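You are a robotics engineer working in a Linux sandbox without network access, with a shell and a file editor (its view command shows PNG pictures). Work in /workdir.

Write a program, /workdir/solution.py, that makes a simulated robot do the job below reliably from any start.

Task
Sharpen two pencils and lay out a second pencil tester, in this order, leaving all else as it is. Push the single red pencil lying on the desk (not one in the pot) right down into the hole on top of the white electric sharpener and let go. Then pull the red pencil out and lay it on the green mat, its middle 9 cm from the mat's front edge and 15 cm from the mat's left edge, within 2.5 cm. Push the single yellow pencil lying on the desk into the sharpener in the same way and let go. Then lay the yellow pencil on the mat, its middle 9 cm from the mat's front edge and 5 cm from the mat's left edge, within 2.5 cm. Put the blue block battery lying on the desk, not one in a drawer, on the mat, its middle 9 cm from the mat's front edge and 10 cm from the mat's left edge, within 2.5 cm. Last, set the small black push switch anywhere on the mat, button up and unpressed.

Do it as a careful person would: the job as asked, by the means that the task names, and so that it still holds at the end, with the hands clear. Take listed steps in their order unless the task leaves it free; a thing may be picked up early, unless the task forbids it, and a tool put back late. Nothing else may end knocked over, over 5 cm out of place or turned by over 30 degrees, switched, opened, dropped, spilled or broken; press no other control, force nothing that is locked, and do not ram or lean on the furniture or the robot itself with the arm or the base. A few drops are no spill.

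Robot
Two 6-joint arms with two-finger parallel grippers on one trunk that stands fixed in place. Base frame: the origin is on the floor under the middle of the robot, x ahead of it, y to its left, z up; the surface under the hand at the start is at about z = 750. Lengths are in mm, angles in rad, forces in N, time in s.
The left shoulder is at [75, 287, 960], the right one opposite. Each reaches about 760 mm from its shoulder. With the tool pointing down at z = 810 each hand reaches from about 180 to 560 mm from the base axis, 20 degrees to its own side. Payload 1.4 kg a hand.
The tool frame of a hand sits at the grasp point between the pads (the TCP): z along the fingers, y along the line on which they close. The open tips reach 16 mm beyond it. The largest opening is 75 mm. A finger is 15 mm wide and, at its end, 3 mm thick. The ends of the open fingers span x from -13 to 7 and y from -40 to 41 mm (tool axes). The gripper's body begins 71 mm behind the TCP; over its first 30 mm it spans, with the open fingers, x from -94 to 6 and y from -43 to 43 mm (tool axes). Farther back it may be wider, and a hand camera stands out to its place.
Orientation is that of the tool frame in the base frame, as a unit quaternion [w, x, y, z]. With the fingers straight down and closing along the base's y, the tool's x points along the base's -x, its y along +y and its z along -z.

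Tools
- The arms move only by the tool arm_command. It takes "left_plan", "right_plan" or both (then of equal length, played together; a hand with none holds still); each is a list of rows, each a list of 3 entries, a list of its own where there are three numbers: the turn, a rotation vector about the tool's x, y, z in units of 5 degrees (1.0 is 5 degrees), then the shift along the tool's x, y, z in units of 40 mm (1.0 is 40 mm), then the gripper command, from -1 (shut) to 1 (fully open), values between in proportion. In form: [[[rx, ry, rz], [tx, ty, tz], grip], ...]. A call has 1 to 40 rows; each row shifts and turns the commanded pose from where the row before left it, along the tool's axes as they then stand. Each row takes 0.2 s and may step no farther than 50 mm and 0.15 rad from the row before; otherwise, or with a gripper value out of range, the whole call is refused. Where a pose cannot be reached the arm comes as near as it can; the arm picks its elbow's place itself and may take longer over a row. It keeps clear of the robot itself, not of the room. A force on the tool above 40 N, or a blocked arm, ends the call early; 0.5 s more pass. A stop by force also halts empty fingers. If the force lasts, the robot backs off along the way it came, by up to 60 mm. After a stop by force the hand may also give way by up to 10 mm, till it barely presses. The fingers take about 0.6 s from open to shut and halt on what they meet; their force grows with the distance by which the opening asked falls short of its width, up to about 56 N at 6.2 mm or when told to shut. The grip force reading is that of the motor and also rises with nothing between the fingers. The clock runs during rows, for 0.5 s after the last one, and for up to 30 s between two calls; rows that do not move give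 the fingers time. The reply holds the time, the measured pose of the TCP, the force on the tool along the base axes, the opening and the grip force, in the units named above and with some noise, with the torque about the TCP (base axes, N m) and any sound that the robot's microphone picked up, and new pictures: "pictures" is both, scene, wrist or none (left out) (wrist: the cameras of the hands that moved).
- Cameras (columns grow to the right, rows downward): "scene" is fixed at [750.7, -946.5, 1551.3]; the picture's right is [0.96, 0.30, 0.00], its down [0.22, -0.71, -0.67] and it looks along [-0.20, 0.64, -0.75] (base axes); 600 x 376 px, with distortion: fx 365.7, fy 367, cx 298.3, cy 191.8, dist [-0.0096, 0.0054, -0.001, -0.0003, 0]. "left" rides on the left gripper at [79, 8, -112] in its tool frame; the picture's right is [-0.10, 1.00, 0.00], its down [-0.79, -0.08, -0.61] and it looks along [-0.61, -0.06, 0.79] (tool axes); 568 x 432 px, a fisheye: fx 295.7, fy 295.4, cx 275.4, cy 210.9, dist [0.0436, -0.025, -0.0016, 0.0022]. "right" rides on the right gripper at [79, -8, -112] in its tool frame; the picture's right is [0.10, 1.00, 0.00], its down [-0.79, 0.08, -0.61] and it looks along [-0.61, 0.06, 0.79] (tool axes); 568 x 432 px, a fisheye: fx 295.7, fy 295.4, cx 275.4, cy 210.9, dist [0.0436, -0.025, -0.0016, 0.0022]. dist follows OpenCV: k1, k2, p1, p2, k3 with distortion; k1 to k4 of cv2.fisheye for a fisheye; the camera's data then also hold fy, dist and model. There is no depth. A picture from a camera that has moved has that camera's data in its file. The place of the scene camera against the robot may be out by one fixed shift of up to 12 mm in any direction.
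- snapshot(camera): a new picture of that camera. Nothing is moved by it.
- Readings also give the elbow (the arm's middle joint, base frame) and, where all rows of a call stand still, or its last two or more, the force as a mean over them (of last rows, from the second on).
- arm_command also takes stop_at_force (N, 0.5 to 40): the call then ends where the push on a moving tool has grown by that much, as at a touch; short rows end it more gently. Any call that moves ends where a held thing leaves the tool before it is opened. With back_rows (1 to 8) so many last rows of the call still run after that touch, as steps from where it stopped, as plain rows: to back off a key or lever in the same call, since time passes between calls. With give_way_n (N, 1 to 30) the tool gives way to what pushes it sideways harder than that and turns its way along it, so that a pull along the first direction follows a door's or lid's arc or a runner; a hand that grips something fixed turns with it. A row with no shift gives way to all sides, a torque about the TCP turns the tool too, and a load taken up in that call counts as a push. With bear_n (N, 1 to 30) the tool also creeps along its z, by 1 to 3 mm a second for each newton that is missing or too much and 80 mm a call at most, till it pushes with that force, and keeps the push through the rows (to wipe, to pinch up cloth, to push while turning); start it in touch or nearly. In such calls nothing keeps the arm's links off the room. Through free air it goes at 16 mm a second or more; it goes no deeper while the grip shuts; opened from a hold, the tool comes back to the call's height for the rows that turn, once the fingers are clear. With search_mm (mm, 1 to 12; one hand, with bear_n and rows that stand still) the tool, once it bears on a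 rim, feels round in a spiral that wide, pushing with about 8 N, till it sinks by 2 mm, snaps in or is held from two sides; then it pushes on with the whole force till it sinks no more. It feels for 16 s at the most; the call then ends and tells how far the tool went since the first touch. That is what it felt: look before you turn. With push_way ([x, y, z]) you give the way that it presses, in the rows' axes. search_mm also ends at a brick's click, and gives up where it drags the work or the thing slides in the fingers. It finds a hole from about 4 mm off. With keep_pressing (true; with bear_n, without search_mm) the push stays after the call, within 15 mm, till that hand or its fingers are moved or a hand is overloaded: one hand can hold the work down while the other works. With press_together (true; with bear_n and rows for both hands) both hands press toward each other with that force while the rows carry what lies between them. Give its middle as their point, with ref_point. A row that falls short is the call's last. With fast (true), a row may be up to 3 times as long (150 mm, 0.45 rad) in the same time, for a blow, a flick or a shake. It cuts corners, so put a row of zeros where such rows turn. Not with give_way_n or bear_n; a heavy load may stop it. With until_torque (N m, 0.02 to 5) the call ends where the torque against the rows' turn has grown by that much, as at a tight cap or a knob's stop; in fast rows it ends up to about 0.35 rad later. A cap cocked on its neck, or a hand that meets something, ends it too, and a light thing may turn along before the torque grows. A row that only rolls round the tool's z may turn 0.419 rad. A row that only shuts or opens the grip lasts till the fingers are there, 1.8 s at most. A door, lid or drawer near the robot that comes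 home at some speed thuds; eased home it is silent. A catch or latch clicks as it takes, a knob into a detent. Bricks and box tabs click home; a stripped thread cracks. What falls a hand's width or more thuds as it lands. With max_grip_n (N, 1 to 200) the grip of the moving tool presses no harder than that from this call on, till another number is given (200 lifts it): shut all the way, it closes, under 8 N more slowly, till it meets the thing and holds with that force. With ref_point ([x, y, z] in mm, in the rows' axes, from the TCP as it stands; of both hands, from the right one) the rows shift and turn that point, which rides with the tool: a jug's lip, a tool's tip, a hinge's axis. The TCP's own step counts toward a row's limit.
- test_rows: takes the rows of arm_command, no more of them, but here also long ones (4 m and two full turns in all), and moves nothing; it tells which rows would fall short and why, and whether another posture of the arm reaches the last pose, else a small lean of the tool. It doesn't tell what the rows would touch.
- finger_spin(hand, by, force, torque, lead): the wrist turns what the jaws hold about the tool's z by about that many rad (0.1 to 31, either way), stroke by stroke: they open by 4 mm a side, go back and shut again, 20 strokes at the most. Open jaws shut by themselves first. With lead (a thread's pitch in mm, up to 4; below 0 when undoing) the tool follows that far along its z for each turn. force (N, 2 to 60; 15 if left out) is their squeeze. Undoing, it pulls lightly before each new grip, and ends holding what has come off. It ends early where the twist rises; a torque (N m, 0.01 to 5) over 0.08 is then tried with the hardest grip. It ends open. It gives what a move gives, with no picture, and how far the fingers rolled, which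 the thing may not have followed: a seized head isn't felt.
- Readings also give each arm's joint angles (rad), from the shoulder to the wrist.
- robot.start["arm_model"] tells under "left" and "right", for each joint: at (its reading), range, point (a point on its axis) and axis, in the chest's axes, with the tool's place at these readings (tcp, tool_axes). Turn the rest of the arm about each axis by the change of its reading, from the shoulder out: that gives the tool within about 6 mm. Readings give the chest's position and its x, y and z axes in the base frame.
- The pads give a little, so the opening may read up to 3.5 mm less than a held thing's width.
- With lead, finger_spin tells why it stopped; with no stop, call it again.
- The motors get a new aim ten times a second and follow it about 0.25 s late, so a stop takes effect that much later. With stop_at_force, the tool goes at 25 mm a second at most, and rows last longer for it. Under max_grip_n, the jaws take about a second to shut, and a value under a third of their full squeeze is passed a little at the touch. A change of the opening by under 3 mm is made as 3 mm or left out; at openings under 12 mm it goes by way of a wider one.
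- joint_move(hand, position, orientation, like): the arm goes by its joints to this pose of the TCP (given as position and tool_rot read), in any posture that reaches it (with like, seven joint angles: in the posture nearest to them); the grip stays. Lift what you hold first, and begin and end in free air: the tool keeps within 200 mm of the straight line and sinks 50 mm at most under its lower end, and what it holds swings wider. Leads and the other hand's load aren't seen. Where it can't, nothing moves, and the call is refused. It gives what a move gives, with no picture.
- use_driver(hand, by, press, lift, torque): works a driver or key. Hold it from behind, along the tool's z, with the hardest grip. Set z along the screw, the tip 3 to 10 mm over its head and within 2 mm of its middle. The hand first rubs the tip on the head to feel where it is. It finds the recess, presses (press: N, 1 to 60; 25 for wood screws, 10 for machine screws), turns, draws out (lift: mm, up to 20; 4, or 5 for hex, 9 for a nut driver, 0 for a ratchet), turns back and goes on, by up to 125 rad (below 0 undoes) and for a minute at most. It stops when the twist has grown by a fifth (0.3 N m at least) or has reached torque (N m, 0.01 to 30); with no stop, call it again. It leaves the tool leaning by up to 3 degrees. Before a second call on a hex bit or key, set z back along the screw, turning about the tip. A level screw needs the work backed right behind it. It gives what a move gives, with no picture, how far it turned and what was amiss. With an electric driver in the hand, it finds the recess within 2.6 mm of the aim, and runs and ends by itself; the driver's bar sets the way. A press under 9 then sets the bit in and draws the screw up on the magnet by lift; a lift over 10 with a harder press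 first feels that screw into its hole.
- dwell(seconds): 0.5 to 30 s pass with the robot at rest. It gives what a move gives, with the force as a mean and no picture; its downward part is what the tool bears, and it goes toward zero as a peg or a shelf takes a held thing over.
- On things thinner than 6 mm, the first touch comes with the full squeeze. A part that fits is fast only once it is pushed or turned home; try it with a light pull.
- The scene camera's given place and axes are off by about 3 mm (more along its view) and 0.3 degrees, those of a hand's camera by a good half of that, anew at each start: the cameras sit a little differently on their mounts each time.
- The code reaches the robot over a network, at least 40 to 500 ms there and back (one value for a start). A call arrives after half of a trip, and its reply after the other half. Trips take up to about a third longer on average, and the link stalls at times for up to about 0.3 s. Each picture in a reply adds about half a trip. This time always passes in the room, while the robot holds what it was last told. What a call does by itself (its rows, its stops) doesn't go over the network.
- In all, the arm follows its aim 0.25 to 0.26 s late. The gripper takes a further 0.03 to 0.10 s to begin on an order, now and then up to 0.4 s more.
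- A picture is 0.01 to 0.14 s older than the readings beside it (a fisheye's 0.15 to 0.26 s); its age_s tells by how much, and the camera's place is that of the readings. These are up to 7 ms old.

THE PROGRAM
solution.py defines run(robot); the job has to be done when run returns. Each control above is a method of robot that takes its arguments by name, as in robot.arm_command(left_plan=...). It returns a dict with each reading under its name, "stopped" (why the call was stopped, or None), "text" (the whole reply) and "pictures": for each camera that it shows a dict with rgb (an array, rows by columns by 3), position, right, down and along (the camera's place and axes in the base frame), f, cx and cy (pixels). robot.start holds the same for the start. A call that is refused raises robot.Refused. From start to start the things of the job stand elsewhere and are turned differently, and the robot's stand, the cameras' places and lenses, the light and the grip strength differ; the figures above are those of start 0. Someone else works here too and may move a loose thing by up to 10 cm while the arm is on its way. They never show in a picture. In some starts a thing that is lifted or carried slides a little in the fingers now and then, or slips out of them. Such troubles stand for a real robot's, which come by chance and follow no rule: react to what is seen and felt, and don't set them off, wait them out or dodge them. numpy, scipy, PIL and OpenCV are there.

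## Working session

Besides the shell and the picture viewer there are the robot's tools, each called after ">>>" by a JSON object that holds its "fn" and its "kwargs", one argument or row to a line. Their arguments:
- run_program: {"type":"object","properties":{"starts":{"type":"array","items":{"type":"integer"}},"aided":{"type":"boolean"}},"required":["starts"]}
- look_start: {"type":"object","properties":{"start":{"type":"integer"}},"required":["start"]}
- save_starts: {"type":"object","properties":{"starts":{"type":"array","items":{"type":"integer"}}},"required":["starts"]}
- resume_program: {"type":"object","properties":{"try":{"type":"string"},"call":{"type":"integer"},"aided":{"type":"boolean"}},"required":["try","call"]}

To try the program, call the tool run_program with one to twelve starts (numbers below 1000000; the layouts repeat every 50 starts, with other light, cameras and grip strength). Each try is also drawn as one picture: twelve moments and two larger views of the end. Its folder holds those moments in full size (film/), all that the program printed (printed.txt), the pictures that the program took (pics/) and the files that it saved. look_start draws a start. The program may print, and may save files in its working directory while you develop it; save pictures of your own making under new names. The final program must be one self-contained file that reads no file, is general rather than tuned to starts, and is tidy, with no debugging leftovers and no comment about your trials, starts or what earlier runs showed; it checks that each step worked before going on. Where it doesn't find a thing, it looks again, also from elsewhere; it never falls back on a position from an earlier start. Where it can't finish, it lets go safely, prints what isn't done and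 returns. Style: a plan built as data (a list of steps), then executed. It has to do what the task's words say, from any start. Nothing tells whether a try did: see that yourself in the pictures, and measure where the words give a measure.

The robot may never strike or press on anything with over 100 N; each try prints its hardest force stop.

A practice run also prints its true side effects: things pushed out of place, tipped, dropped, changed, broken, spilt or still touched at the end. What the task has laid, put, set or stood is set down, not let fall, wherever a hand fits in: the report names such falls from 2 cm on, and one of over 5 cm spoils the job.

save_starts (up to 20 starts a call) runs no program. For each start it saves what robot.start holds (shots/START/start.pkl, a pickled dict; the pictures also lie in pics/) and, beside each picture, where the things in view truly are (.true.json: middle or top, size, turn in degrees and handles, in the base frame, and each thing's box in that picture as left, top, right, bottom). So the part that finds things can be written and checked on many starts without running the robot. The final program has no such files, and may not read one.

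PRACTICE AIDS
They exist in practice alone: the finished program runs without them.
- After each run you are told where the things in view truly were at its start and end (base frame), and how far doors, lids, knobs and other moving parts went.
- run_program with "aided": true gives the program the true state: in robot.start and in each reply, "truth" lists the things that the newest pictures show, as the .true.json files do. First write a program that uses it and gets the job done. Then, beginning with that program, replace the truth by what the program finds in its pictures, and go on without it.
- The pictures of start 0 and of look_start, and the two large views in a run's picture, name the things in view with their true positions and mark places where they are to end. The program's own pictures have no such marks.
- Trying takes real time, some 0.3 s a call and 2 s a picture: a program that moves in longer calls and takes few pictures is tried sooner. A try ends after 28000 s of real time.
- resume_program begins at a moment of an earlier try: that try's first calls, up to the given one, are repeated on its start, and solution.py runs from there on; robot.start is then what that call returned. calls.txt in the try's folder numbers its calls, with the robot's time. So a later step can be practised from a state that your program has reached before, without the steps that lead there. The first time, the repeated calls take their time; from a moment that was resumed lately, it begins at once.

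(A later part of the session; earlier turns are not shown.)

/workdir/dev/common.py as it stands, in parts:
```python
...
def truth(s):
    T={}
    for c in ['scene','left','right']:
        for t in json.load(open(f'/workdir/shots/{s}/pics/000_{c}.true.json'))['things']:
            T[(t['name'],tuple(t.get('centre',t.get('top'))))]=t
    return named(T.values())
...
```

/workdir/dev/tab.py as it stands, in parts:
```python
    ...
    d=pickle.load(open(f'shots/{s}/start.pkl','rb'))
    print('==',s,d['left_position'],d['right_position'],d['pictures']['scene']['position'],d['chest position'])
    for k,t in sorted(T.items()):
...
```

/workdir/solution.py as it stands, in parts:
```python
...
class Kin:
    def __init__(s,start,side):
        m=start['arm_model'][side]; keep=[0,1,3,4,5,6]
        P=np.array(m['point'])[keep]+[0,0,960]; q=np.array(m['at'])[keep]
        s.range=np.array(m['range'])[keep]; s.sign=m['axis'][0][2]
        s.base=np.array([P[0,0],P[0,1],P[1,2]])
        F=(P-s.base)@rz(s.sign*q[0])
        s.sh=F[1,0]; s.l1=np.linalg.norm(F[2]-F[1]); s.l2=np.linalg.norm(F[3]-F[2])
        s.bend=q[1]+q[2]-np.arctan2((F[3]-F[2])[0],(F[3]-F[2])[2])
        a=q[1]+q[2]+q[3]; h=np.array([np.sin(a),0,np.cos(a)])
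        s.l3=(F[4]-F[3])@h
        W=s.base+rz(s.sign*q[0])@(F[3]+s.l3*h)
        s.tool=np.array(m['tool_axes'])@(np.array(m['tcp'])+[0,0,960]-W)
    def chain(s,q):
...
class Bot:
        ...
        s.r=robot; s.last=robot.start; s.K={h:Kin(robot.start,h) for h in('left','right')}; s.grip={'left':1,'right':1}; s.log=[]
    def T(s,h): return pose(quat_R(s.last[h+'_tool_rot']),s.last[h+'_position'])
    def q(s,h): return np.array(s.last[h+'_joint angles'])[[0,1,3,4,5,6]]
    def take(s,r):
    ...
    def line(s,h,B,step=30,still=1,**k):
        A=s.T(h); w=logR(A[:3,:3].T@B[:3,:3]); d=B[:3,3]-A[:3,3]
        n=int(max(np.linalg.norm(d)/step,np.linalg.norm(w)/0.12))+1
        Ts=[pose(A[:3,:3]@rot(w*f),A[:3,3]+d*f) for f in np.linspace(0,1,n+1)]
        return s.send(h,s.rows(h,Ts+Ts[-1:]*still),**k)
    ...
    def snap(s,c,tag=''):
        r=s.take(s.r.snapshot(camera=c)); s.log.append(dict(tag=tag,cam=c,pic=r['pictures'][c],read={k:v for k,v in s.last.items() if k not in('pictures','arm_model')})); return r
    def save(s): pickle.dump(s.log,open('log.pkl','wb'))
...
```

View /workdir/dev/m.png

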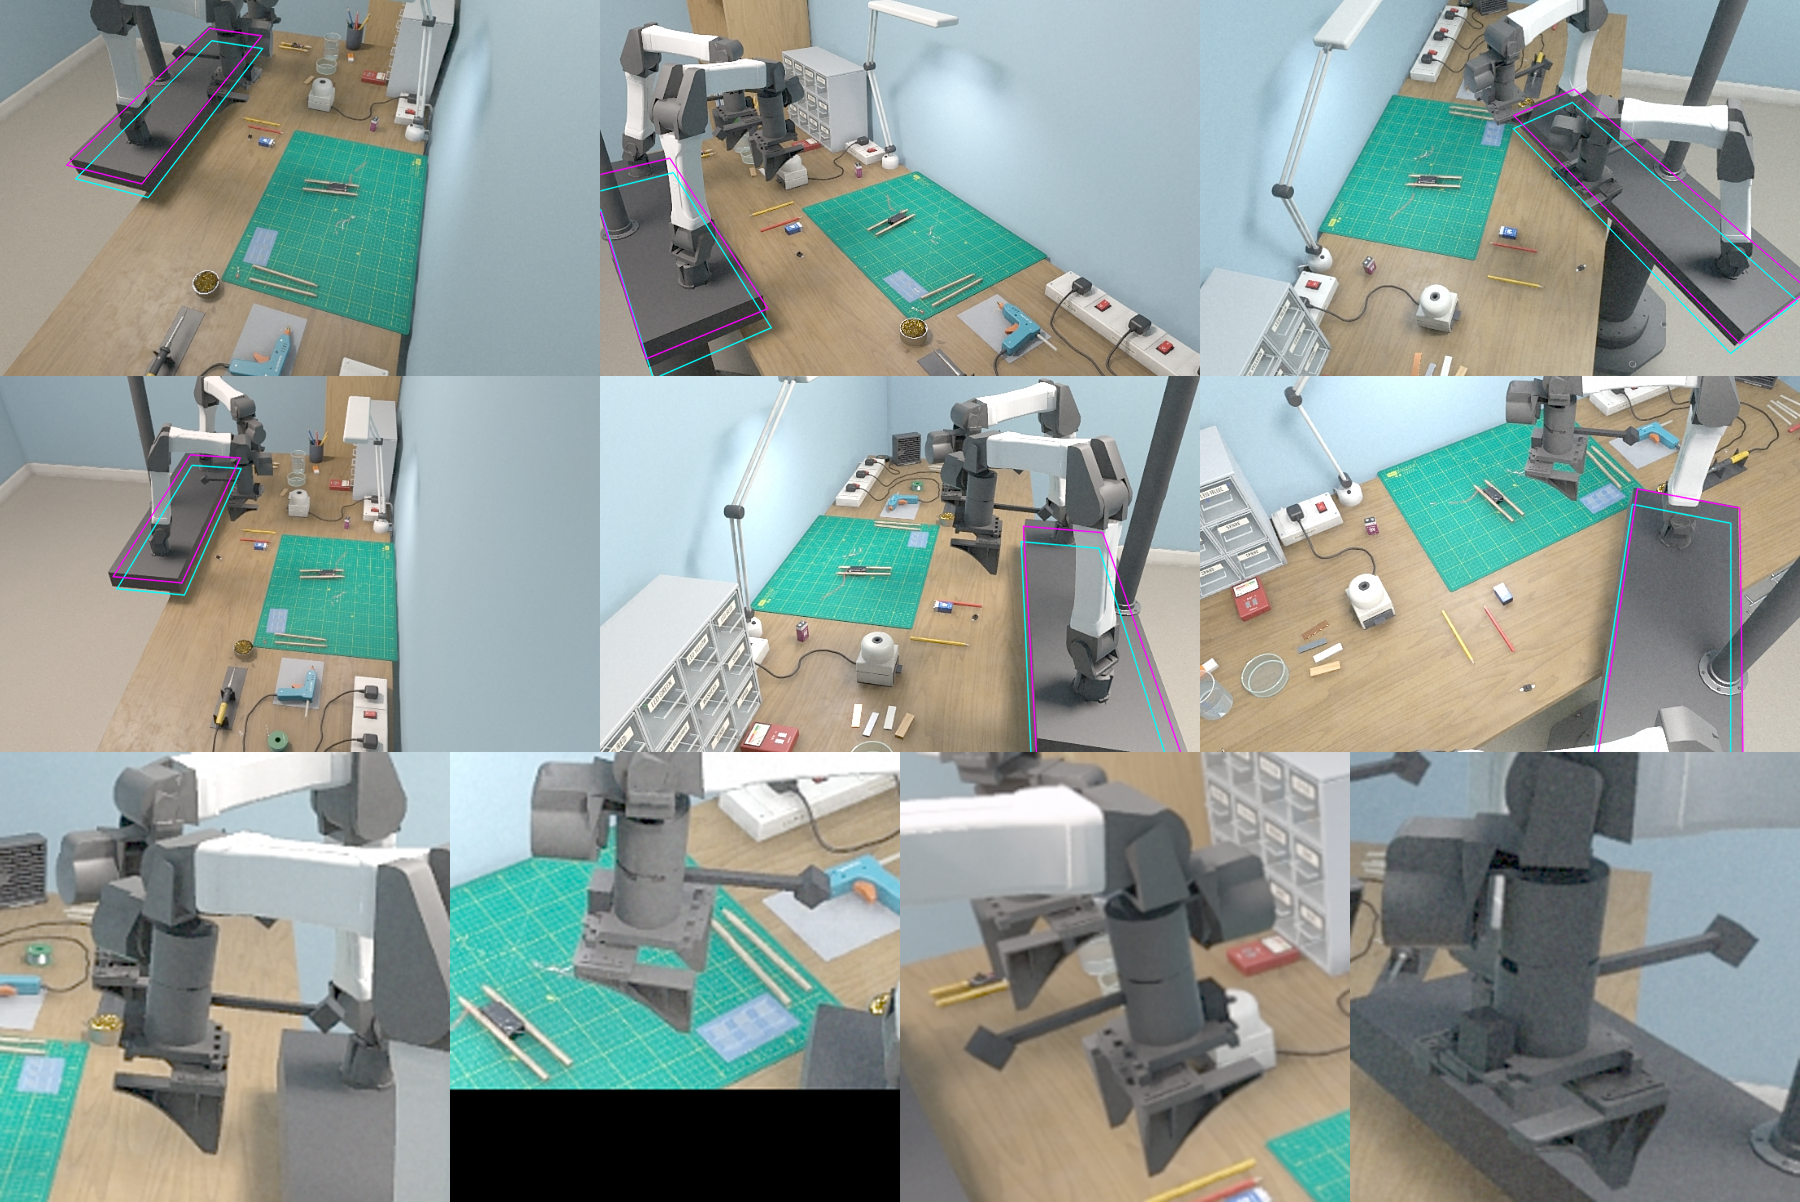

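```bash
cd /workdir && mkdir -p src && cat > src/a_base.py <<'E'
import itertools

import cv2
import numpy as np
from scipy import ndimage
from scipy.optimize import least_squares
from scipy.spatial.transform import Rotation

DESK_Z, MAT_Z = 750.0, 753.0
MAT_DEPTH, MAT_WIDTH, MAT_GRID, MAT_BORDER = 450.0, 600.0, 50.0, 10.0
HOLE_Z, HOLE_DEPTH, RING_RADIUS = 847.0, 37.0, 10.0
UP = np.array([0.0, 0.0, 1.0])


class Trouble(Exception):
    """A step did not work out."""


# ---------------------------------------------------------------- geometry

def unit(v):
    return v / (np.linalg.norm(v, axis=-1, keepdims=True) + 1e-12)


def turn(vector):
    return cv2.Rodrigues(np.asarray(vector, float))[0]


def turn_of(matrix):
    return Rotation.from_matrix(matrix).as_rotvec()


def level(angle):
    """The level unit vector with this bearing."""
    return np.array([np.cos(angle), np.sin(angle), 0.0])


def bearing(v):
    return np.arctan2(v[1], v[0])


def wrap(angle):
    return (angle + np.pi) % (2 * np.pi) - np.pi


def pose(rotation, position):
    frame = np.eye(4)
    frame[:3, :3], frame[:3, 3] = rotation, position
    return frame


def apply(frame, points):
    return np.asarray(points, float) @ frame[:3, :3].T + frame[:3, 3]


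def undo(frame, points):
    return (np.asarray(points, float) - frame[:3, 3]) @ frame[:3, :3]


def shifted(frame, by):
    return pose(frame[:3, :3], frame[:3, 3] + by)


def pose_with(rotation, tool_point, place):
    """The tool pose of this rotation that brings a point of the tool to a place."""
    return pose(rotation, place - rotation @ tool_point)


def between(a, b, part):
    return pose(a[:3, :3] @ turn(part * turn_of(a[:3, :3].T @ b[:3, :3])),
                a[:3, 3] + part * (b[:3, 3] - a[:3, 3]))


def difference(a, b):
    """Shift and turn from pose a to pose b, in base axes."""
    return b[:3, 3] - a[:3, 3], turn_of(b[:3, :3] @ a[:3, :3].T)


def box_distance(points, low, high):
    out = np.maximum(np.subtract(low, points), np.subtract(points, high))
    return np.linalg.norm(np.maximum(out, 0), axis=-1) + np.minimum(out.max(-1), 0)


E
cat > src/b_view.py <<'E'
# ---------------------------------------------------------------- pictures

def sample(image, pixels):
    return ndimage.map_coordinates(image, [pixels[..., 1], pixels[..., 0]], order=1, mode="nearest")


def hsv_of(rgb):
    """Hue in degrees, saturation and value from 0 to 1."""
    return cv2.split(cv2.cvtColor(rgb.astype(np.float32) / 255, cv2.COLOR_RGB2HSV))


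class View:
    """A picture with its lens and the best known pose of its camera."""

    def __init__(self, picture):
        self.rgb = np.ascontiguousarray(picture["rgb"])
        self.fisheye = picture.get("model") == "fisheye"
        self.focal = np.array([picture["f"], picture.get("fy", picture["f"])])
        self.centre = np.array([picture["cx"], picture["cy"]])
        self.dist = np.array(picture.get("dist", np.zeros(5)), float)
        u, _, vt = np.linalg.svd(np.array([picture["right"], picture["down"], picture["along"]]).T)
        self.pose = pose(u @ vt, picture["position"])

    def _stretch(self, square):
        """The lens's radial factor at a squared angle (fisheye) or squared tangent."""
        terms = self.dist[::-1] if self.fisheye else self.dist[[4, 1, 0]]
        return np.polyval([*terms, 1.0], square)

    def own_rays(self, pixels):
        flat = (np.asarray(pixels, float) - self.centre) / self.focal
        seen = np.linalg.norm(flat, axis=-1, keepdims=True) + 1e-9
        true = seen
        for _ in range(5):
            true = seen / self._stretch(true ** 2)
        angle = true if self.fisheye else np.arctan(true)
        return np.concatenate([flat / seen * np.sin(angle), np.cos(angle)], axis=-1)

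    def rays(self, pixels):
        return self.own_rays(pixels) @ self.pose[:3, :3].T

    def on_level(self, pixels, z):
        rays = self.rays(pixels)
        return self.pose[:3, 3] + rays * (self.pose[2, 3] - z) / np.maximum(-rays[..., 2:], 0.02)

    def project(self, points):
        own = undo(self.pose, points)
        side = np.linalg.norm(own[..., :2], axis=-1, keepdims=True) + 1e-9
        angle = np.minimum(np.arctan2(side, own[..., 2:]), 1.4 if self.fisheye else 1.1)
        true = angle if self.fisheye else np.tan(angle)
        return own[..., :2] / side * true * self._stretch(true ** 2) * self.focal + self.centre

    def colours(self, points):
        """The picture's colours at a grid of points, black outside it."""
        pixels = self.project(points).astype(np.float32)
        return cv2.remap(self.rgb, pixels, None, cv2.INTER_LINEAR).astype(np.float32)


# ---------------------------------------------------------------- the mat

def mat_marks(view):
    """Pixels and normals of the mat's outline against the wood, and of its yellow grid lines."""
    hue, sat, val = hsv_of(cv2.GaussianBlur(view.rgb, (0, 0), 0.8))
    green = ((hue > 95) & (hue < 185) & (sat > 0.45) & (val > 0.14)).astype(np.uint8)
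    green = cv2.morphologyEx(green, cv2.MORPH_CLOSE, np.ones((3, 3), np.uint8))
    green = cv2.morphologyEx(green, cv2.MORPH_OPEN, np.ones((5, 5), np.uint8))
    outlines = [c[:, 0] for c in cv2.findContours(green, cv2.RETR_EXTERNAL, cv2.CHAIN_APPROX_NONE)[0]
                if cv2.contourArea(c) > 300]
    if not outlines:
        return None
    r, g, b = cv2.split(view.rgb.astype(np.float32))

    edge = np.vstack(outlines)[::2].astype(float)
    slope = np.gradient(cv2.GaussianBlur(green.astype(np.float32), (0, 0), 2.5))
    outward = -unit(np.stack([sample(slope[1], edge), sample(slope[0], edge)], axis=1))
    wood = ((hue > 12) & (hue < 55) & (sat > 0.15) & (val > 0.17)).astype(np.float32)
    keep = np.all([sample(wood, edge + k * outward) > 0.9 for k in (4, 6, 8)], axis=0)
    keep &= np.all((edge > 4) & (edge < np.array(green.shape[::-1]) - 5), axis=1)
    edge, outward = edge[keep], outward[keep]
    across = edge[:, None] + outward[:, None] * np.arange(-4, 4.1, 0.5)[:, None]
    profile = sample(cv2.GaussianBlur(g - r, (0, 0), 0.6), across)
    inside = (profile - profile[:, -1:]) / (profile[:, :3].mean(1, keepdims=True) - profile[:, -1:] + 1e-6)
    edge += outward * (np.clip(inside, 0, 1).sum(1, keepdims=True) / 2 - 4.25)

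    yellow = (r - b) / (cv2.GaussianBlur(g, (0, 0), 3) + 10)
    dx, dy, xx, yy, xy = (ndimage.gaussian_filter(yellow, 1.3, order=order)
                          for order in ((0, 1), (1, 0), (0, 2), (2, 0), (1, 1)))
    ridge = np.hypot((xx - yy) / 2, xy) - (xx + yy) / 2
    angle = np.arctan2(*(cv2.GaussianBlur(m * ridge, (0, 0), 2.5) for m in (-2 * xy, yy - xx))) / 2
    offset = (dx * np.cos(angle) + dy * np.sin(angle)) / (ridge + 1e-9)
    inner = cv2.erode(green, np.ones((9, 9), np.uint8)) > 0
    rows, cols = np.nonzero(inner & (abs(offset) < 0.55) & (ridge > 0.008))
    best = np.argsort(-ridge[rows, cols])[:3000]
    rows, cols = rows[best], cols[best]
    normal = np.stack([np.cos(angle[rows, cols]), np.sin(angle[rows, cols])], axis=1)
    return edge, outward, np.stack([cols, rows], axis=1) + normal * offset[rows, cols, None], normal


class LineMarks:
    """Bits of straight lines on the mat, as rays and planes of sight in the camera's axes."""

    def __init__(self, view, pixels, normals):
        self.rays = view.own_rays(pixels)
        self.planes = unit(np.cross(self.rays, view.own_rays(pixels + normals @ [[0, 1], [-1, 0]])))
        self.focal, self.index = view.focal[0], np.arange(len(pixels))
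        self.axis = self.line = self.used = None

    def match(self, camera, nearest_line, reach, skew):
        """Pair each mark with the nearest line of the mat, for a camera pose in the mat's frame."""
        planes, rays = self.planes @ camera[:3, :3].T, self.rays @ camera[:3, :3].T
        self.axis = (abs(planes[:, 0]) < abs(planes[:, 1])).astype(int)
        at = camera[self.axis, 3] + rays[self.index, self.axis] * camera[2, 3] / np.maximum(-rays[:, 2], 0.05)
        self.line = nearest_line(at, self.axis)
        self.used = (abs(at - self.line) < reach) & (abs(planes[self.index, 1 - self.axis]) < skew)

    def skews(self, camera):
        return (self.planes @ camera[:3, :3].T)[self.index, 1 - self.axis][self.used]

    def gaps(self, camera):
        rays, away = self.rays @ camera[:3, :3].T, self.line - camera[self.axis, 3]
        gap = (rays[self.index, self.axis] * camera[2, 3] + rays[:, 2] * away) / np.hypot(camera[2, 3], away)
        return self.focal * gap[self.used]

    def support(self, camera, pixels):
        """How many marks fit lines of the one and of the other direction."""
        return np.bincount(self.axis[self.used][abs(self.gaps(camera)) < pixels], minlength=2)


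def nearest_edge(at, axis):
    span = np.array([MAT_DEPTH, -MAT_WIDTH])[axis]
    return np.where(at / span > 0.5, span, 0.0)


def nearest_grid_line(at, axis):
    first = np.array([MAT_BORDER, -MAT_BORDER])[axis]
    return first + MAT_GRID * np.round((at - first) / MAT_GRID)


def damped(residuals, scale):
    return 0.5 * np.sign(residuals) * np.sqrt(np.log1p((residuals / scale) ** 2))


def fit_to_mat(view, mat, rough):
    """The camera's pose as the mat's outline and grid give it, or None where too little of them shows.

    The mat's frame has its origin at the front left corner, x toward the back and y to the left.
    A rough first guess needs two edges in view, since the grid alone repeats.
    """
    marks = mat_marks(view)
    if marks is None or len(marks[2]) < 200:
        return None
    edges, grid = LineMarks(view, *marks[:2]), LineMarks(view, *marks[2:])
    guess, spread = np.linalg.inv(mat) @ view.pose, np.repeat([10, 0.07] if rough else [4, 0.02], 3)

    def camera(x):
        return pose(turn(x[3:]) @ guess[:3, :3], guess[:3, 3] + x[:3])

    def misfit(x, scale, by_direction):
        at = camera(x)
        lines = damped(grid.skews(at), 0.05) if by_direction else damped(grid.gaps(at), scale)
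        return np.r_[damped(edges.gaps(at), scale), lines, x / spread]

    x = np.zeros(6)
    stages = [(8, True, 70), (3, True, 20), (3, False, 20), (1.5, False, 20), (0.7, False, 10)]
    for scale, by_direction, reach in stages if rough else stages[1:]:
        edges.match(camera(x), nearest_edge, reach, 0.25)
        grid.match(camera(x), nearest_grid_line, MAT_GRID, 0.25 if by_direction else 0.12)
        fit = least_squares(misfit, x, x_scale=spread, max_nfev=15, args=(scale, by_direction))
        x = fit.x
    doubt = np.sqrt(np.diag(np.linalg.inv(fit.jac.T @ fit.jac)))
    lines = grid.support(camera(x), 1.0)
    sound = lines.min() > 60 and lines.sum() > 0.55 * grid.used.sum() and np.all(abs(x) < 3.5 * spread)
    if not sound or (rough and edges.support(camera(x), 1.5).min() < 12):
        return None
    return mat @ camera(x), doubt


E
cat > src/d_arm.py <<'E'
# ---------------------------------------------------------------- the arms

FINGERTIP = np.array([0.0, 0.0, 16.0])
FULL_OPENING = 75.0
FRICTION_LAG = np.radians([0.22, 0.45, 0.35, 0.3, 0.3, 0.15])

# How far the real arm may differ from its readings: joint zeros, base shift and turn,
# tool shift and turn, link lengths, and the sag of the three pitch joints.
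ERROR_SPREAD = np.r_[[0.06] * 6, [7.0] * 3, [0.015] * 3, [1.2] * 3, [0.004] * 3, [1.5] * 3, [0.01] * 3]


class Arm:
    """One arm: its kinematics, what pictures have taught about its errors, and its moves."""

    def __init__(self, robot, side, readings):
        self.robot, self.side, self.readings = robot, side, readings
        model, real = robot.start["arm_model"][side], [0, 1, 3, 4, 5, 6]
        chest = np.array(robot.start["chest position"])
        points, q = np.array(model["point"])[real] + chest, np.array(model["at"])[real]
        self.range, self.sign = np.array(model["range"])[real], model["axis"][0][2]
        self.base = np.r_[points[0, :2], points[1, 2]]
        heading = turn(UP * self.sign * q[0])
        flat = (points - self.base) @ heading
        hand = np.array([np.sin(q[1:4].sum()), 0, np.cos(q[1:4].sum())])
        upper, fore = flat[2] - flat[1], flat[3] - flat[2]
        self.shoulder, self.bend = flat[1, 0], q[1] + q[2] - np.arctan2(fore[0], fore[2])
        self.links = np.array([np.linalg.norm(upper), np.linalg.norm(fore), (flat[4] - flat[3]) @ hand])
        wrist = self.base + heading @ (flat[3] + self.links[2] * hand)
        self.tool = np.array(model["tool_axes"]) @ (model["tcp"] + chest - wrist)

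        self.mount = np.linalg.inv(self.read_pose()) @ View(robot.start["pictures"][side]).pose
        self.errors, self.sightings = np.zeros(len(ERROR_SPREAD)), []
        self.aim, self.opening = self.joints(), self.width()

    # -- readings

    def read_pose(self):
        w, x, y, z = self.readings[self.side + "_tool_rot"]
        return pose(Rotation.from_quat([x, y, z, w]).as_matrix(), self.readings[self.side + "_position"])

    def joints(self):
        q = self.inverse(self.read_pose())
        read = np.array(self.readings[self.side + "_joint angles"])[[0, 1, 3, 4, 5, 6]]
        return read if q is None or abs(q - read).max() > 0.01 else q

    def width(self):
        return self.readings[self.side + "_gripper_width"]

    # -- kinematics

    def chain(self, q, stretch=0.0):
        """Shoulder, elbow, wrist pitch and wrist centre, and the tool's pose."""
        pitch = np.array([q[1], q[1] + q[2] - self.bend, q[1] + q[2] + q[3]])
        out = level(self.sign * q[0])
        links = (self.links + stretch)[:, None] * (np.outer(np.sin(pitch), out) + np.outer(np.cos(pitch), UP))
        points = self.base + np.cumsum([self.shoulder * out, *links], axis=0)
        rotation = (turn(UP * self.sign * q[0]) @ turn([0, pitch[2], 0])
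                    @ turn([self.sign * (q[4] - np.pi / 2), 0, 0]) @ turn(UP * self.sign * q[5]))
        return points, pose(rotation, points[3] + rotation @ self.tool)

    def inverse(self, tool):
        wrist = apply(tool, -self.tool) - self.base
        heading = bearing(wrist)
        m = turn(-UP * heading) @ tool[:3, :3]
        pitch = np.arctan2(m[0, 2], m[2, 2])
        upper, fore, hand = self.links
        out = np.hypot(*wrist[:2]) - self.shoulder - hand * np.sin(pitch)
        up = wrist[2] - hand * np.cos(pitch)
        cosine = (out ** 2 + up ** 2 - upper ** 2 - fore ** 2) / (2 * upper * fore)
        if abs(cosine) > 1:
            return None
        elbow = np.arccos(cosine)
        lift = np.arctan2(out, up) - np.arctan2(fore * np.sin(elbow), upper + fore * cosine)
        return np.array([self.sign * heading, lift, elbow + self.bend, wrap(pitch - lift - elbow - self.bend),
                         np.pi / 2 - self.sign * np.arcsin(np.clip(m[1, 2], -1, 1)),
                         self.sign * np.arctan2(m[1, 0], m[1, 1])])

    def slack(self, q):
        """The angle left to the nearest joint limit or to a straight elbow."""
        if q is None:
            return -1.0
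        return min((q - self.range[:, 0]).min(), (self.range[:, 1] - q).min(), q[2] - self.bend - 0.25)

    def true_pose(self, q=None, errors=None):
        q, e = self.joints() if q is None else q, self.errors if errors is None else errors
        reach = np.sin([q[1], q[1] + q[2] - self.bend, q[1] + q[2] + q[3]])
        load = np.array([[0.5, 0.35, 0.15], [0, 0.7, 0.3], [0, 0, 1]]) @ reach
        tool = self.chain(q + e[:6] + np.r_[0, e[21:] * load, 0, 0], e[18:21])[1]
        base = pose_with(turn(e[9:12]), self.base, self.base + e[6:9])
        return base @ tool @ pose(turn(e[15:18]), e[12:15])

    def joints_for(self, tool):
        """The joint readings at which the tool truly has this pose, or None."""
        nominal, q = tool, self.inverse(tool)
        q = self.joints() if q is None else q - self.errors[:6]
        for _ in range(5):
            shift, twist = difference(self.true_pose(q), tool)
            if np.linalg.norm(shift) + 300 * np.linalg.norm(twist) < 0.15:
                break
            nominal = self.chain(q)[1]
            q = self.inverse(pose(turn(twist) @ nominal[:3, :3], nominal[:3, 3] + shift))
            if q is None:
                return None
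        return q

    def learn(self, camera, doubt):
        """Fit the arm's errors to all camera poses that the mat has given."""
        self.sightings.append((self.joints(), camera, np.hypot(doubt, np.repeat([0.7, 0.002], 3))))

        def misfit(errors):
            gaps = [np.concatenate(difference(self.true_pose(q, errors) @ self.mount, seen)) / sigma
                    for q, seen, sigma in self.sightings]
            return np.r_[np.ravel(gaps), errors / ERROR_SPREAD]

        self.errors = least_squares(misfit, self.errors, x_scale=ERROR_SPREAD, loss="soft_l1", f_scale=2.0,
                                    max_nfev=8).x

    # -- moves

    def play(self, aims, step=30.0, rest=0, **options):
        """Send the aim through these joint vectors; False if the robot stopped short."""
        poses = [self.chain(self.aim)[1]]
        for a, b in zip([self.aim, *aims], aims):
            for count in range(1, 200):
                part = [self.chain(q)[1] for q in np.linspace(a, b, count + 1)]
                gaps = [difference(*pair) for pair in zip(part, part[1:])]
                if all(np.linalg.norm(s) <= step and np.linalg.norm(t) <= 0.12 for s, t in gaps):
                    break
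            poses += part[1:]
        poses += poses[-1:] * rest
        grip = float(np.clip(2 * self.opening / FULL_OPENING - 1, -1, 1))
        rows = [[(turn_of(a[:3, :3].T @ b[:3, :3]) / np.radians(5)).tolist(),
                 (undo(a, b[:3, 3]) / 40).tolist(), grip] for a, b in zip(poses, poses[1:])]
        for first in range(0, len(rows), 40):
            reply = self.robot.arm_command(**{self.side + "_plan": rows[first:first + 40]}, **options)
            self.readings.update(reply)
            if reply["stopped"]:
                print("stopped:", reply["stopped"])
                self.aim = self.joints()
                return False
        self.aim = np.array(aims[-1]) if aims else self.aim
        return True

    def set_opening(self, opening, **options):
        self.opening = opening
        return self.play([], rest=2, **options)

    def follow(self, path, step=30.0, **options):
        """Move the joints along a path, leading each by what its friction holds back."""
        now = self.joints()
        lead, aims = self.aim - now, []
        for a, b in zip([now, *path], path):
            way = np.sign(b - a)
            ahead = way * np.clip(way * lead, FRICTION_LAG, 4 * FRICTION_LAG)
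            lead = np.where(abs(b - a) > 0.0012, ahead, 0.8 * lead)
            aims.append(np.clip(b + lead, self.range[:, 0] + 0.01, self.range[:, 1] - 0.01))
        return self.play(aims, step, **options)

    def glide(self, goal, step=20.0, **options):
        """Move the tool in a straight line."""
        start = self.true_pose()
        shift, twist = difference(start, goal)
        count = int(max(np.linalg.norm(shift) / step, np.linalg.norm(twist) / 0.1)) + 1
        path = [self.joints_for(between(start, goal, (k + 1) / count)) for k in range(count)]
        if any(self.slack(q) < 0 for q in path):
            raise Trouble("a pose is out of reach")
        return self.follow(path, step + 10, **options)

    def settle(self, goal, point=FINGERTIP, within=(1.0, 1.0, 1.5), tries=6):
        """Correct the pose until a point of the tool is as near to its place as asked, axis by axis."""
        for _ in range(tries):
            now = self.true_pose()
            miss = apply(goal, point) - apply(now, point)
            if np.all(abs(miss) < within) and np.linalg.norm(difference(now, goal)[1]) < 0.02:
                return True
            self.glide(goal)
        return False


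E
cat > dev/exp3.py <<'E'
import pickle
def named(ts):
    o={}
    for t in ts:
        n=t['name']
        if n.endswith('pencil') and 'glued' not in n and t['size'][0]<155: o['red' if t['size'][0]<145 else 'yellow']=t
        elif n=='craft mat': o['mat']=t
        elif n=='sharpener hole': o['hole']=t
        elif n=='push switch': o['switch']=t
        elif n=='electric pencil sharpener': o['sharp']=t
        elif n=='block battery' and t['tilt']>45: o['battery']=t
    return o
def run(robot):
    np.set_printoptions(suppress=True,linewidth=200,precision=1)
    rd=dict(robot.start); A={h:Arm(robot,h,rd) for h in('left','right')}; L,R=A['left'],A['right']; log=[]
    T=named(robot.start['truth']); a=np.radians(T['mat']['yaw']+90); M=pose(turn(UP*a),np.r_[T['mat']['centre'][:2],753]-225*level(a)+300*level(a+np.pi/2))
    def look(arm,tag=''):
        r=robot.snapshot(camera=arm.side); v=View(r['pictures'][arm.side]); v.pose=arm.true_pose()@arm.mount
        f=fit_to_mat(v,M,len(arm.sightings)<2); t=named(r['truth'])
        if f:
            d=difference(v.pose,f[0]); print(tag,arm.side,'pred err',d[0],np.degrees(d[1]),f[1][:3]); arm.learn(*f)
        else: print(tag,arm.side,'no fit')
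        log.append(dict(tag=tag,side=arm.side,pic=r['pictures'][arm.side],q=arm.joints(),fit=f,pred=v.pose,truth=r['truth'])); pickle.dump(log,open('log.pkl','wb'))
        return t
    def show(t,*n): print('   ',[(k,t[k]['centre'],t[k]['yaw'],t[k]['tilt']) for k in n if k in t])
    def aimed(cam,target,roll,arm):
        z=unit(np.array(target,float)-cam); d=turn([0,-0.3,0])@UP
        x=unit(np.cross(np.cross(z,level(roll)),z)); Rm=np.c_[x,np.cross(z,x),z]@turn([0,0.3,0])
        return pose_with(Rm,arm.mount[:3,3],np.array(cam,float))
    def go(arm,B): 
        q=arm.joints_for(B); assert arm.slack(q)>0,np.degrees(q); arm.follow([q],rest=1)
    down=turn([0,np.pi,0])
    go(L,pose(down,[260,330,1000]))
    for cam,roll in(([400,-150,1080],3.1),([450,-230,1020],2.2),([480,-60,1040],4.6),([330,-120,1020],3.6)):
        go(R,aimed(cam,[500,-90,753],roll,R)); look(R,'cal')
    go(R,pose(down,[260,-330,1000]))
    for cam,roll in(([380,40,1080],2.6),([500,60,1030],1.4),([400,-90,1020],3.7),([340,90,1000],2.2)):
        go(L,aimed(cam,[490,-70,753],roll,L)); look(L,'cal')
    hole=np.r_[T['hole']['top'][:2],847.]
    for name,sg,al,az,length,goal in(('red',-1,15,-80,138,(90,-150)),('yellow',1,0,-30,150,(90,-50))):
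        p=T[name]; t=level(np.radians(p['yaw'])); al=np.radians(al); c=np.r_[p['centre'][:2],750.]+t*(length/2-80)
        def frame(t,z0): 
            z=np.cos(al)*z0+np.sin(al)*t; x=sg*(np.cos(al)*t-np.sin(al)*z0); return np.c_[x,np.cross(z,x),z]
        G=pose_with(frame(t,-UP),FINGERTIP,c)
        L.opening=75; go(L,shifted(G,UP*130)); L.glide(shifted(G,UP*60),rest=1); look(L,'hover')
        L.opening=22; L.glide(shifted(G,UP*14)); print('settle',L.settle(shifted(G,UP*14),within=(1.5,1.5,3)),rd['time']); look(L,'low')
        for dz in(3,0,-3,-6):
            L.glide(shifted(G,UP*dz),step=6,rest=2); print('down',dz,apply(L.true_pose(),FINGERTIP)-c,rd['left_mean force'])
        L.glide(shifted(G,UP*0),step=6,rest=2); print('down',apply(L.true_pose(),FINGERTIP)-c,rd['left_mean force'])
        L.set_opening(0); print('width',L.width(),rd['left_finger_force']); show(look(L,'shut'),name)
        L.glide(shifted(G,UP*60),rest=1); tr=look(L,'lifted'); show(tr,name); print('width',L.width())
        H=L.true_pose(); mid=undo(H,np.array(tr[name]['centre'])+[0,0,.5]); axis=G[:3,:3].T@t; tip=mid+axis*length/2; print('in hand',mid,tip)
        L.glide(shifted(G,UP*200))
        I=pose_with(frame(-UP,level(np.radians(az))),tip,hole)
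        go(L,shifted(I,UP*70)); L.glide(shifted(I,UP*20)); print('settle',L.settle(shifted(I,UP*20),tip),rd['time']); look(L,'above')
        go(R,aimed([520,-30,1000],hole+UP*20,4.6,R)); show(look(R,'obsA'),name)
        go(R,aimed([370,10,1000],hole+UP*20,4.0,R)); tr=look(R,'obsB'); show(tr,name)
        H=L.true_pose(); print('pred mid',apply(H,mid)); tip=undo(H,np.array(tr[name]['centre']))+axis*length/2; print('tip',tip)
        I=pose_with(I[:3,:3],tip,hole)
        print('settle',L.settle(shifted(I,UP*5),tip,within=(1,1,2),tries=8),rd['time']); show(look(R,'near'),name)
        for dz in(-2,-9,-16,-24,-31,-37,-42,-47):
            L.glide(shifted(I,UP*dz),step=4,rest=2); print('in',dz,apply(L.true_pose(),tip)-hole,rd['left_mean force'],[l for l in rd['text'].split('\n') if 'sound' in l or 'hear' in l])
            if dz==-9: show(look(R,'in'),name,'sharp')
        show(look(R,'bottom'),name,'sharp'); B=L.true_pose()
        L.glide(B); L.set_opening(40); print(rd['text'][-300:]); L.glide(B@pose(np.eye(3),[0,0,-25])); rd.update(robot.dwell(seconds=3)); print(rd['text'][-300:])
        show(look(R,'free'),name,'sharp'); look(L,'free')
        L.glide(B); L.settle(B); L.set_opening(0); print('width',L.width())
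        for dz in(10,20,30,45,70):
            L.glide(shifted(B,UP*dz),step=6,rest=2); print('out',dz,apply(L.true_pose(),tip)-hole,rd['left_mean force'])
        tr=look(R,'out'); show(tr,name,'sharp'); mid=undo(L.true_pose(),np.array(tr[name]['centre'])); print('in hand',mid)
        go(R,pose(down,[260,-330,1000])); L.glide(shifted(B,UP*110))
        P=pose_with(frame(level(0 if sg<0 else np.pi),-UP),mid,apply(M,[*goal,3.5]))
        go(L,shifted(P,UP*200)); L.glide(shifted(P,UP*15)); L.settle(shifted(P,UP*15),within=(3,3,3)); look(L,'preput')
        L.glide(P,step=5,rest=2); print('put',apply(L.true_pose(),mid),rd['left_mean force']); L.set_opening(24); L.glide(shifted(P,UP*80)); L.set_opening(75); show(look(L,'laid'),name)
        L.glide(shifted(P,UP*160))
    for name in('battery','switch'):
        p=T[name]; G=pose_with(down,FINGERTIP,np.r_[p['centre'][:2],750.])
        go(L,shifted(G,UP*130)); L.glide(shifted(G,UP*50),rest=1); look(L,name)
        L.glide(shifted(G,UP*130))
E
cat src/a_base.py src/b_view.py src/d_arm.py dev/exp3.py > solution.py
```

```text
(no output)
```

>>> {"fn": "run_program", "kwargs": {
  "starts": [0],
  "aided": true
}}

```text
start 0: the program crashed; ended at 3 s after 1 calls; force stops 0; side effects: none; picture: runs/006_start0/film.png
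truly, at the start (base frame, mm): blunt pencil middle [349.0, -32.0, 753.0], turned 0.0 degrees; sharpener hole top [490.0, 170.0, 810.0], turned -90.0 degrees; craft mat middle [666.0, -300.0, 751.0], turned -90.0 degrees; blunt pencil middle [310.0, 4.0, 753.0], turned 180.0 degrees; block battery middle [374.0, -100.0, 759.0], turned -90.0 degrees; push switch middle [307.0, -82.0, 753.0], turned -83.0 degrees; electric pencil sharpener middle [490.0, 170.0, 798.0], turned -90.0 degrees; shavings drawer middle [475.0, 170.0, 764.0], slid to 0.0 (shut 0.0, open 48.0); beech block middle [403.0, 311.0, 754.0], turned -103.0 degrees; acrylic bar middle [437.0, 294.0, 752.0], turned -88.0 degrees; glued pencil middle [627.0, -218.0, 762.0], turned 9.0 degrees; glued pencil middle [631.0, -252.0, 762.0], turned 9.0 degrees; release card middle [501.0, -480.0, 753.0], turned -87.0 degrees; steel bar middle [471.0, 318.0, 752.0], turned -96.0 degrees; taped battery middle [644.0, -232.0, 762.0], turned -81.0 degrees; copper strip middle [505.0, 300.0, 751.0], turned -81.0 degrees
truly, at the end (base frame, mm): blunt pencil middle [349.0, -32.0, 753.0], turned 0.0 degrees; sharpener hole top [490.0, 170.0, 810.0], turned -90.0 degrees; craft mat middle [666.0, -300.0, 751.0], turned -90.0 degrees; blunt pencil middle [310.0, 4.0, 753.0], turned 180.0 degrees; block battery middle [374.0, -100.0, 759.0], turned -90.0 degrees; push switch middle [307.0, -82.0, 753.0], turned -83.0 degrees; beech block middle [403.0, 311.0, 754.0], turned -103.0 degrees; acrylic bar middle [437.0, 294.0, 752.0], turned -88.0 degrees; tester button middle [267.0, 550.0, 777.0], slid to -0.0 (shut 0.0, open 2.0); glass test dish middle [445.0, 420.0, 765.0], turned -90.0 degrees; finished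 pencil tester middle [272.0, 550.0, 762.0], turned -90.0 degrees; steel bar middle [471.0, 318.0, 752.0], turned -96.0 degrees; water beaker middle [440.0, 525.0, 796.0], turned -90.0 degrees; electric pencil sharpener middle [490.0, 170.0, 798.0], turned -90.0 degrees; copper strip middle [505.0, 300.0, 751.0], turned -81.0 degrees; shavings drawer middle [475.0, 170.0, 764.0], slid to 0.0 (shut 0.0, open 48.0)
truly, parts that move: shavings drawer slides from 0 (shut) to 48 (open) mm: 0 at the start, 0 to 0 on the way, 0 at the end; tester button slides from 0 (shut) to 2 (open) mm: -0 at the start, -0 to -0 on the way, -0 at the end
AttributeError: 'NoneType' object has no attribute 'degrees'

The above exception was the direct cause of the following exception:

Traceback (most recent call last):
  File "solution.py", line 473, in run
    go(R,aimed(cam,[500,-90,753],roll,R)); look(R,'cal')
    ~~^^^^^^^^^^^^^^^^^^^^^^^^^^^^^^^^^^^
  File "solution.py", line 469, in go
    q=arm.joints_for(B); assert arm.slack(q)>0,np.degrees(q); arm.follow([q],rest=1)
                                               ~~~~~~~~~~^^^
TypeError: loop of ufunc does not support argument 0 of type NoneType which has no callable degrees method
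```

```bash
cd /workdir && cat > src/e_room.py <<'E'
# ---------------------------------------------------------------- room to move

# Balls (x, y, z, radius) that cover a finger, y counted from its pad, and the rest of the hand.
FINGER_BALLS = np.array([[0, 2, 9, 7], [-8, 6, -16, 17], [-20, 8, -48, 27]], float)
HAND_BALLS = np.array([[-70, 22, -78, 26], [-70, -22, -78, 26], [-18, 22, -86, 26], [-18, -22, -86, 26],
                       [-44, 0, -125, 42], [40, 0, -120, 12], [84, 0, -119, 24]], float)
BEAM = ([-80, -425, 798], [162, 425, 854])
MAST_PLACE, MAST_RADIUS = np.array([-45.0, 0.0]), 45.0
# In the mat's frame: the back of the desk with cabinet and lamp, and the glassware on the left.
KEEP_OUT = [([235, -2000, -100], [2000, 2000, 2000]), ([-120, 465, -100], [2000, 2000, 200])]
SAFE_SLACK = 0.1


def arm_balls(arm, q, opening):
    """Balls over the hand and wrist, and balls over the two long links."""
    (shoulder, elbow, pitch, wrist), _ = arm.chain(q)
    tool = arm.true_pose(q)
    finger = FINGER_BALLS + [0, opening / 2, 0, 0]
    hand = np.vstack([finger, finger * [1, -1, 1, 1], HAND_BALLS])
    outward = unit(np.cross(wrist - pitch, level(arm.sign * q[0] + np.pi / 2)))
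    joints = [[*wrist, 45], [*(wrist + 55 * outward), 40], [*pitch, 48]]
    links = [[*(a + part * (b - a)), 48] for a, b in ((shoulder, elbow), (elbow, pitch))
             for part in (0, 0.25, 0.5, 0.75)]
    return np.vstack([np.c_[apply(tool, hand[:, :3]), hand[:, 3]], joints]), np.array(links)


def ball_gap(a, b):
    return (np.linalg.norm(a[:, None, :3] - b[None, :, :3], axis=2) - a[:, None, 3] - b[None, :, 3]).min()


def sight_gap(eye, target, balls):
    """How far the balls stay from a line of sight."""
    return ball_gap(np.c_[np.linspace(eye, target, 14), np.zeros(14)], balls)


class Room:
    """What an arm has to keep clear of, and ways round it."""

    def __init__(self, mat, arms):
        self.mat, self.arms, self.hole = mat, arms, None
        self.dice = np.random.default_rng(0)

    def other(self, arm):
        return next(a for a in self.arms if a is not arm)

    def balls_of(self, arm, q=None, opening=None):
        q, opening = arm.joints() if q is None else q, arm.opening if opening is None else opening
        return np.vstack([*arm_balls(arm, q, opening), np.c_[apply(arm.true_pose(q), arm.load), np.full(len(arm.load), 6)]])

    def clearance(self, arm, q, others=None, opening=None, floor=MAT_Z, load=()):
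        """The least gap between the arm and anything else; fingers may come down to the desk."""
        hand, links = arm_balls(arm, q, arm.opening if opening is None else opening)
        if len(load):
            hand = np.vstack([hand, np.c_[apply(arm.true_pose(q), load), np.full(len(load), 6)]])
        at, radius = hand[:, :3], hand[:, 3]
        gaps = [box_distance(at, *BEAM), np.linalg.norm(at[:, :2] - MAST_PLACE, axis=1) - MAST_RADIUS]
        gaps += [box_distance(undo(self.mat, at), *box) for box in KEEP_OUT]
        if self.hole is not None:
            out = np.linalg.norm(at[:, :2] - self.hole[:2], axis=1)
            gaps += [box_distance(np.c_[out, at[:, 2]], [-99, 0], [58, HOLE_Z - 40]),
                     box_distance(np.c_[out, at[:, 2]], [-99, 0], [20, HOLE_Z - 16]) - 16]
        low = at[:, 2] - radius - floor
        least = min((np.min(gaps, axis=0) - radius).min(), (low if floor > MAT_Z else low[6:]).min(),
                    ball_gap(hand[:13], links[:4]))
        return least if others is None else min(least, ball_gap(np.vstack([hand, links]), others) - 15)

    def way(self, arm, goal, floor):
        """Joint vectors that lead to the goal through free air, or None."""
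        others, start = self.balls_of(self.other(arm)), arm.joints()

        def gap(q):
            return self.clearance(arm, q, others, floor=floor, load=arm.load)

        def free(a, b):
            needed = min(15, gap(start) - 1, gap(goal) - 1)
            steps = np.linspace(a, b, int(abs(b - a).max() / 0.08) + 3)[1:]
            return all(gap(q) > needed for q in self.dice.permutation(steps))

        if free(start, goal):
            return [goal]
        for spread in np.linspace(0.1, 0.8, 250):
            via = (start + goal) / 2 + spread * self.dice.normal(size=6)
            if arm.slack(via) > SAFE_SLACK and gap(via) > 15 and free(start, via) and free(via, goal):
                return [via, goal]
        return None

    def viewpoints(self, arm, target, distance, elevation, others):
        """Postures from which the hand's camera sees the target above its fingers, the best first."""
        found, now = [], arm.joints()
        for side, up, far, roll in itertools.product(
                np.radians(np.arange(0, 360, 15)), np.radians(elevation + np.array([-12, 0, 15])),
                distance * np.array([1, 1.25, 1.55, 1.9]), np.radians(np.arange(0, 360, 45))):
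            back = np.cos(up) * level(side) + np.sin(up) * UP
            under = unit(np.cross(back, np.cross(level(side), UP)))
            rotation = np.c_[under, np.cross(-back, under), -back] @ turn(UP * roll) @ turn([0, 0.3, 0])
            eye = target + far * back
            q = arm.inverse(pose_with(rotation, arm.mount[:3, 3], eye))
            if arm.slack(q) > 2 * SAFE_SLACK:
                cost = 2 * far / distance + abs(up - np.radians(elevation)) + 0.15 * abs(q - now).max()
                found.append((cost + 0.5 * max(0, 0.5 - arm.slack(q)), side, eye, q - arm.errors[:6]))
        for cost, side, eye, q in sorted(found, key=lambda entry: entry[0]):
            if (sight_gap(eye, target, others) > 8
                    and self.clearance(arm, q, others, FULL_OPENING, floor=MAT_Z + 50) > 15):
                yield cost, side, eye, q


E
python3 - <<'E'
import re
s=open('/workdir/src/d_arm.py').read()
s=s.replace("self.aim, self.opening = self.joints(), self.width()","self.aim, self.opening, self.load = self.joints(), self.width(), np.zeros((0, 3))")
open('/workdir/src/d_arm.py','w').write(s)
s=open('/workdir/dev/exp3.py').read()
s=s.replace("""    def go(arm,B): 
        q=arm.joints_for(B); assert arm.slack(q)>0,np.degrees(q); arm.follow([q],rest=1)
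""","""    room=Room(M,[L,R]); room.hole=np.r_[T['hole']['top'][:2],847.]
    def goq(arm,q):
        w=room.way(arm,q,MAT_Z+35); print('way',len(w),room.clearance(arm,q)); arm.follow(w,rest=1)
    def go(arm,B): 
        q=arm.joints_for(B); assert arm.slack(q)>0,np.degrees(q); goq(arm,q)
    def view(arm,target,dist,el,avoid=()):
        for cost,side,eye,q in room.viewpoints(arm,np.array(target,float),dist,el,room.balls_of(room.other(arm))):
            if all(abs(wrap(side-a))>0.8 for a in avoid): print('view',np.degrees(side),eye,np.degrees(q)); goq(arm,q); return side
""")
s=s.replace("""    for cam,roll in(([400,-150,1080],3.1),([450,-230,1020],2.2),([480,-60,1040],4.6),([330,-120,1020],3.6)):
        go(R,aimed(cam,[500,-90,753],roll,R)); look(R,'cal')
""","""    av=[]
    for k in range(3): av.append(view(R,[500,-90,753],280,60,av)); look(R,'cal')
""")
s=s.replace("""    for cam,roll in(([380,40,1080],2.6),([500,60,1030],1.4),([400,-90,1020],3.7),([340,90,1000],2.2)):
        go(L,aimed(cam,[490,-70,753],roll,L)); look(L,'cal')
""","""    av=[]
    for k in range(3): av.append(view(L,[500,-90,753],280,60,av)); look(L,'cal')
""")
s=s.replace("go(R,aimed([520,-30,1000],hole+UP*20,4.6,R));","a1=view(R,hole+UP*15,220,38);").replace("go(R,aimed([370,10,1000],hole+UP*20,4.0,R));","view(R,hole+UP*15,220,38,[a1]);")
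open('/workdir/dev/exp3.py','w').write(s)
E
cat src/a_base.py src/b_view.py src/d_arm.py src/e_room.py dev/exp3.py > solution.py
cat > dev/mock.py <<'E'
import sys,time,importlib.util; sys.path.insert(0,'/workdir/dev')
import common, numpy as np
from scipy.spatial.transform import Rotation
spec=importlib.util.spec_from_file_location('sol','/workdir/solution.py');S=importlib.util.module_from_spec(spec);spec.loader.exec_module(S)
class Mock:
    class Refused(Exception): pass
    def __init__(s,n):
        s.start=common.load(n); s.start['truth']=list(common.truth(n).values()); s.rd={k:v for k,v in s.start.items() if k not in('pictures','arm_model')}
        s.A={h:S.Arm(s,h,s.rd) for h in('left','right')}; s.T={h:a.read_pose() for h,a in s.A.items()}; s.calls=0
    def arm_command(s,left_plan=None,right_plan=None,**k):
        s.calls+=1
        for h,pl in(('left',left_plan),('right',right_plan)):
            for r,t,g in pl or []:
                assert np.linalg.norm(r)*np.radians(5)<.15 and np.linalg.norm(t)*40<50
                s.T[h]=s.T[h]@S.pose(S.turn(np.radians(5)*np.array(r)),40*np.array(t)); s.rd['time']+=.2; s.rd[h+'_gripper_width']=max((g+1)*37.5,6)
            x,y,z,w=Rotation.from_matrix(s.T[h][:3,:3]).as_quat(); s.rd[h+'_position']=list(s.T[h][:3,3]); s.rd[h+'_tool_rot']=[w,x,y,z]
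            s.rd[h+'_joint angles']=list(np.insert(s.A[h].inverse(s.T[h]),2,0)); s.rd[h+'_mean force']=[0,0,0]
        return dict(s.rd)
    def dwell(s,seconds): return dict(s.rd)
    def snapshot(s,camera):
        p=dict(s.start['pictures'][camera]); p['rgb']=p['rgb']*0
        return dict(pictures={camera:p},truth=s.start['truth'],stopped=None)
if __name__=='__main__':
    import os; os.chdir('/tmp'); t=time.time(); m=Mock(int(sys.argv[1])); S.run(m); print('calls',m.calls,'cpu',time.time()-t)
E
python3 dev/mock.py 0 2>&1 | grep -E "^(way|view|calls|Trace|  File|[A-Za-z]*Error)" | head -60
```

```text
way 1 44.19473618657172
view 210.00000000000003 [ 378.8 -160.   995.5] [13.4 36.7 76.5 53.3 73.4 27.2]
way 1 92.10111922792396
view 270.0 [ 500.  -230.   995.5] [-6.8 53.  75.1 59.1 43.2 80.1]
way 1 73.76135167381904
view 150.0 [378.8 -20.  995.5] [ 25.5  21.1 100.8  38.1  97.2  96. ]
way 1 170.08669726316793
way 1 44.15492674957679
view 119.99999999999999 [430.   31.2 995.5] [ 49.8  48.5  58.2  53.9  98.8 -53.5]
way 1 169.56532270126675
view 195.0 [ 364.8 -126.2  995.5] [  67.6   56.8   67.7   47.6  136.7 -100.8]
way 1 76.1974393800861
way 1 123.38962601402613
way 1 4.232051991662033
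view 255.00000000000003 [445.1   2.5 997.4] [ 51.   36.8  75.9  26.3  86.4 -62. ]
way 1 81.07002166795502
view 195.0 [322.5 125.1 997.4] [ 71.1  59.4  69.6  14.  148.  -93.6]
way 1 54.32494107910688
Traceback (most recent call last):
  File "/workdir/dev/mock.py", line 24, in <module>
  File "/workdir/solution.py", line 610, in run
  File "/workdir/solution.py", line 435, in settle
  File "/workdir/solution.py", line 425, in glide
```

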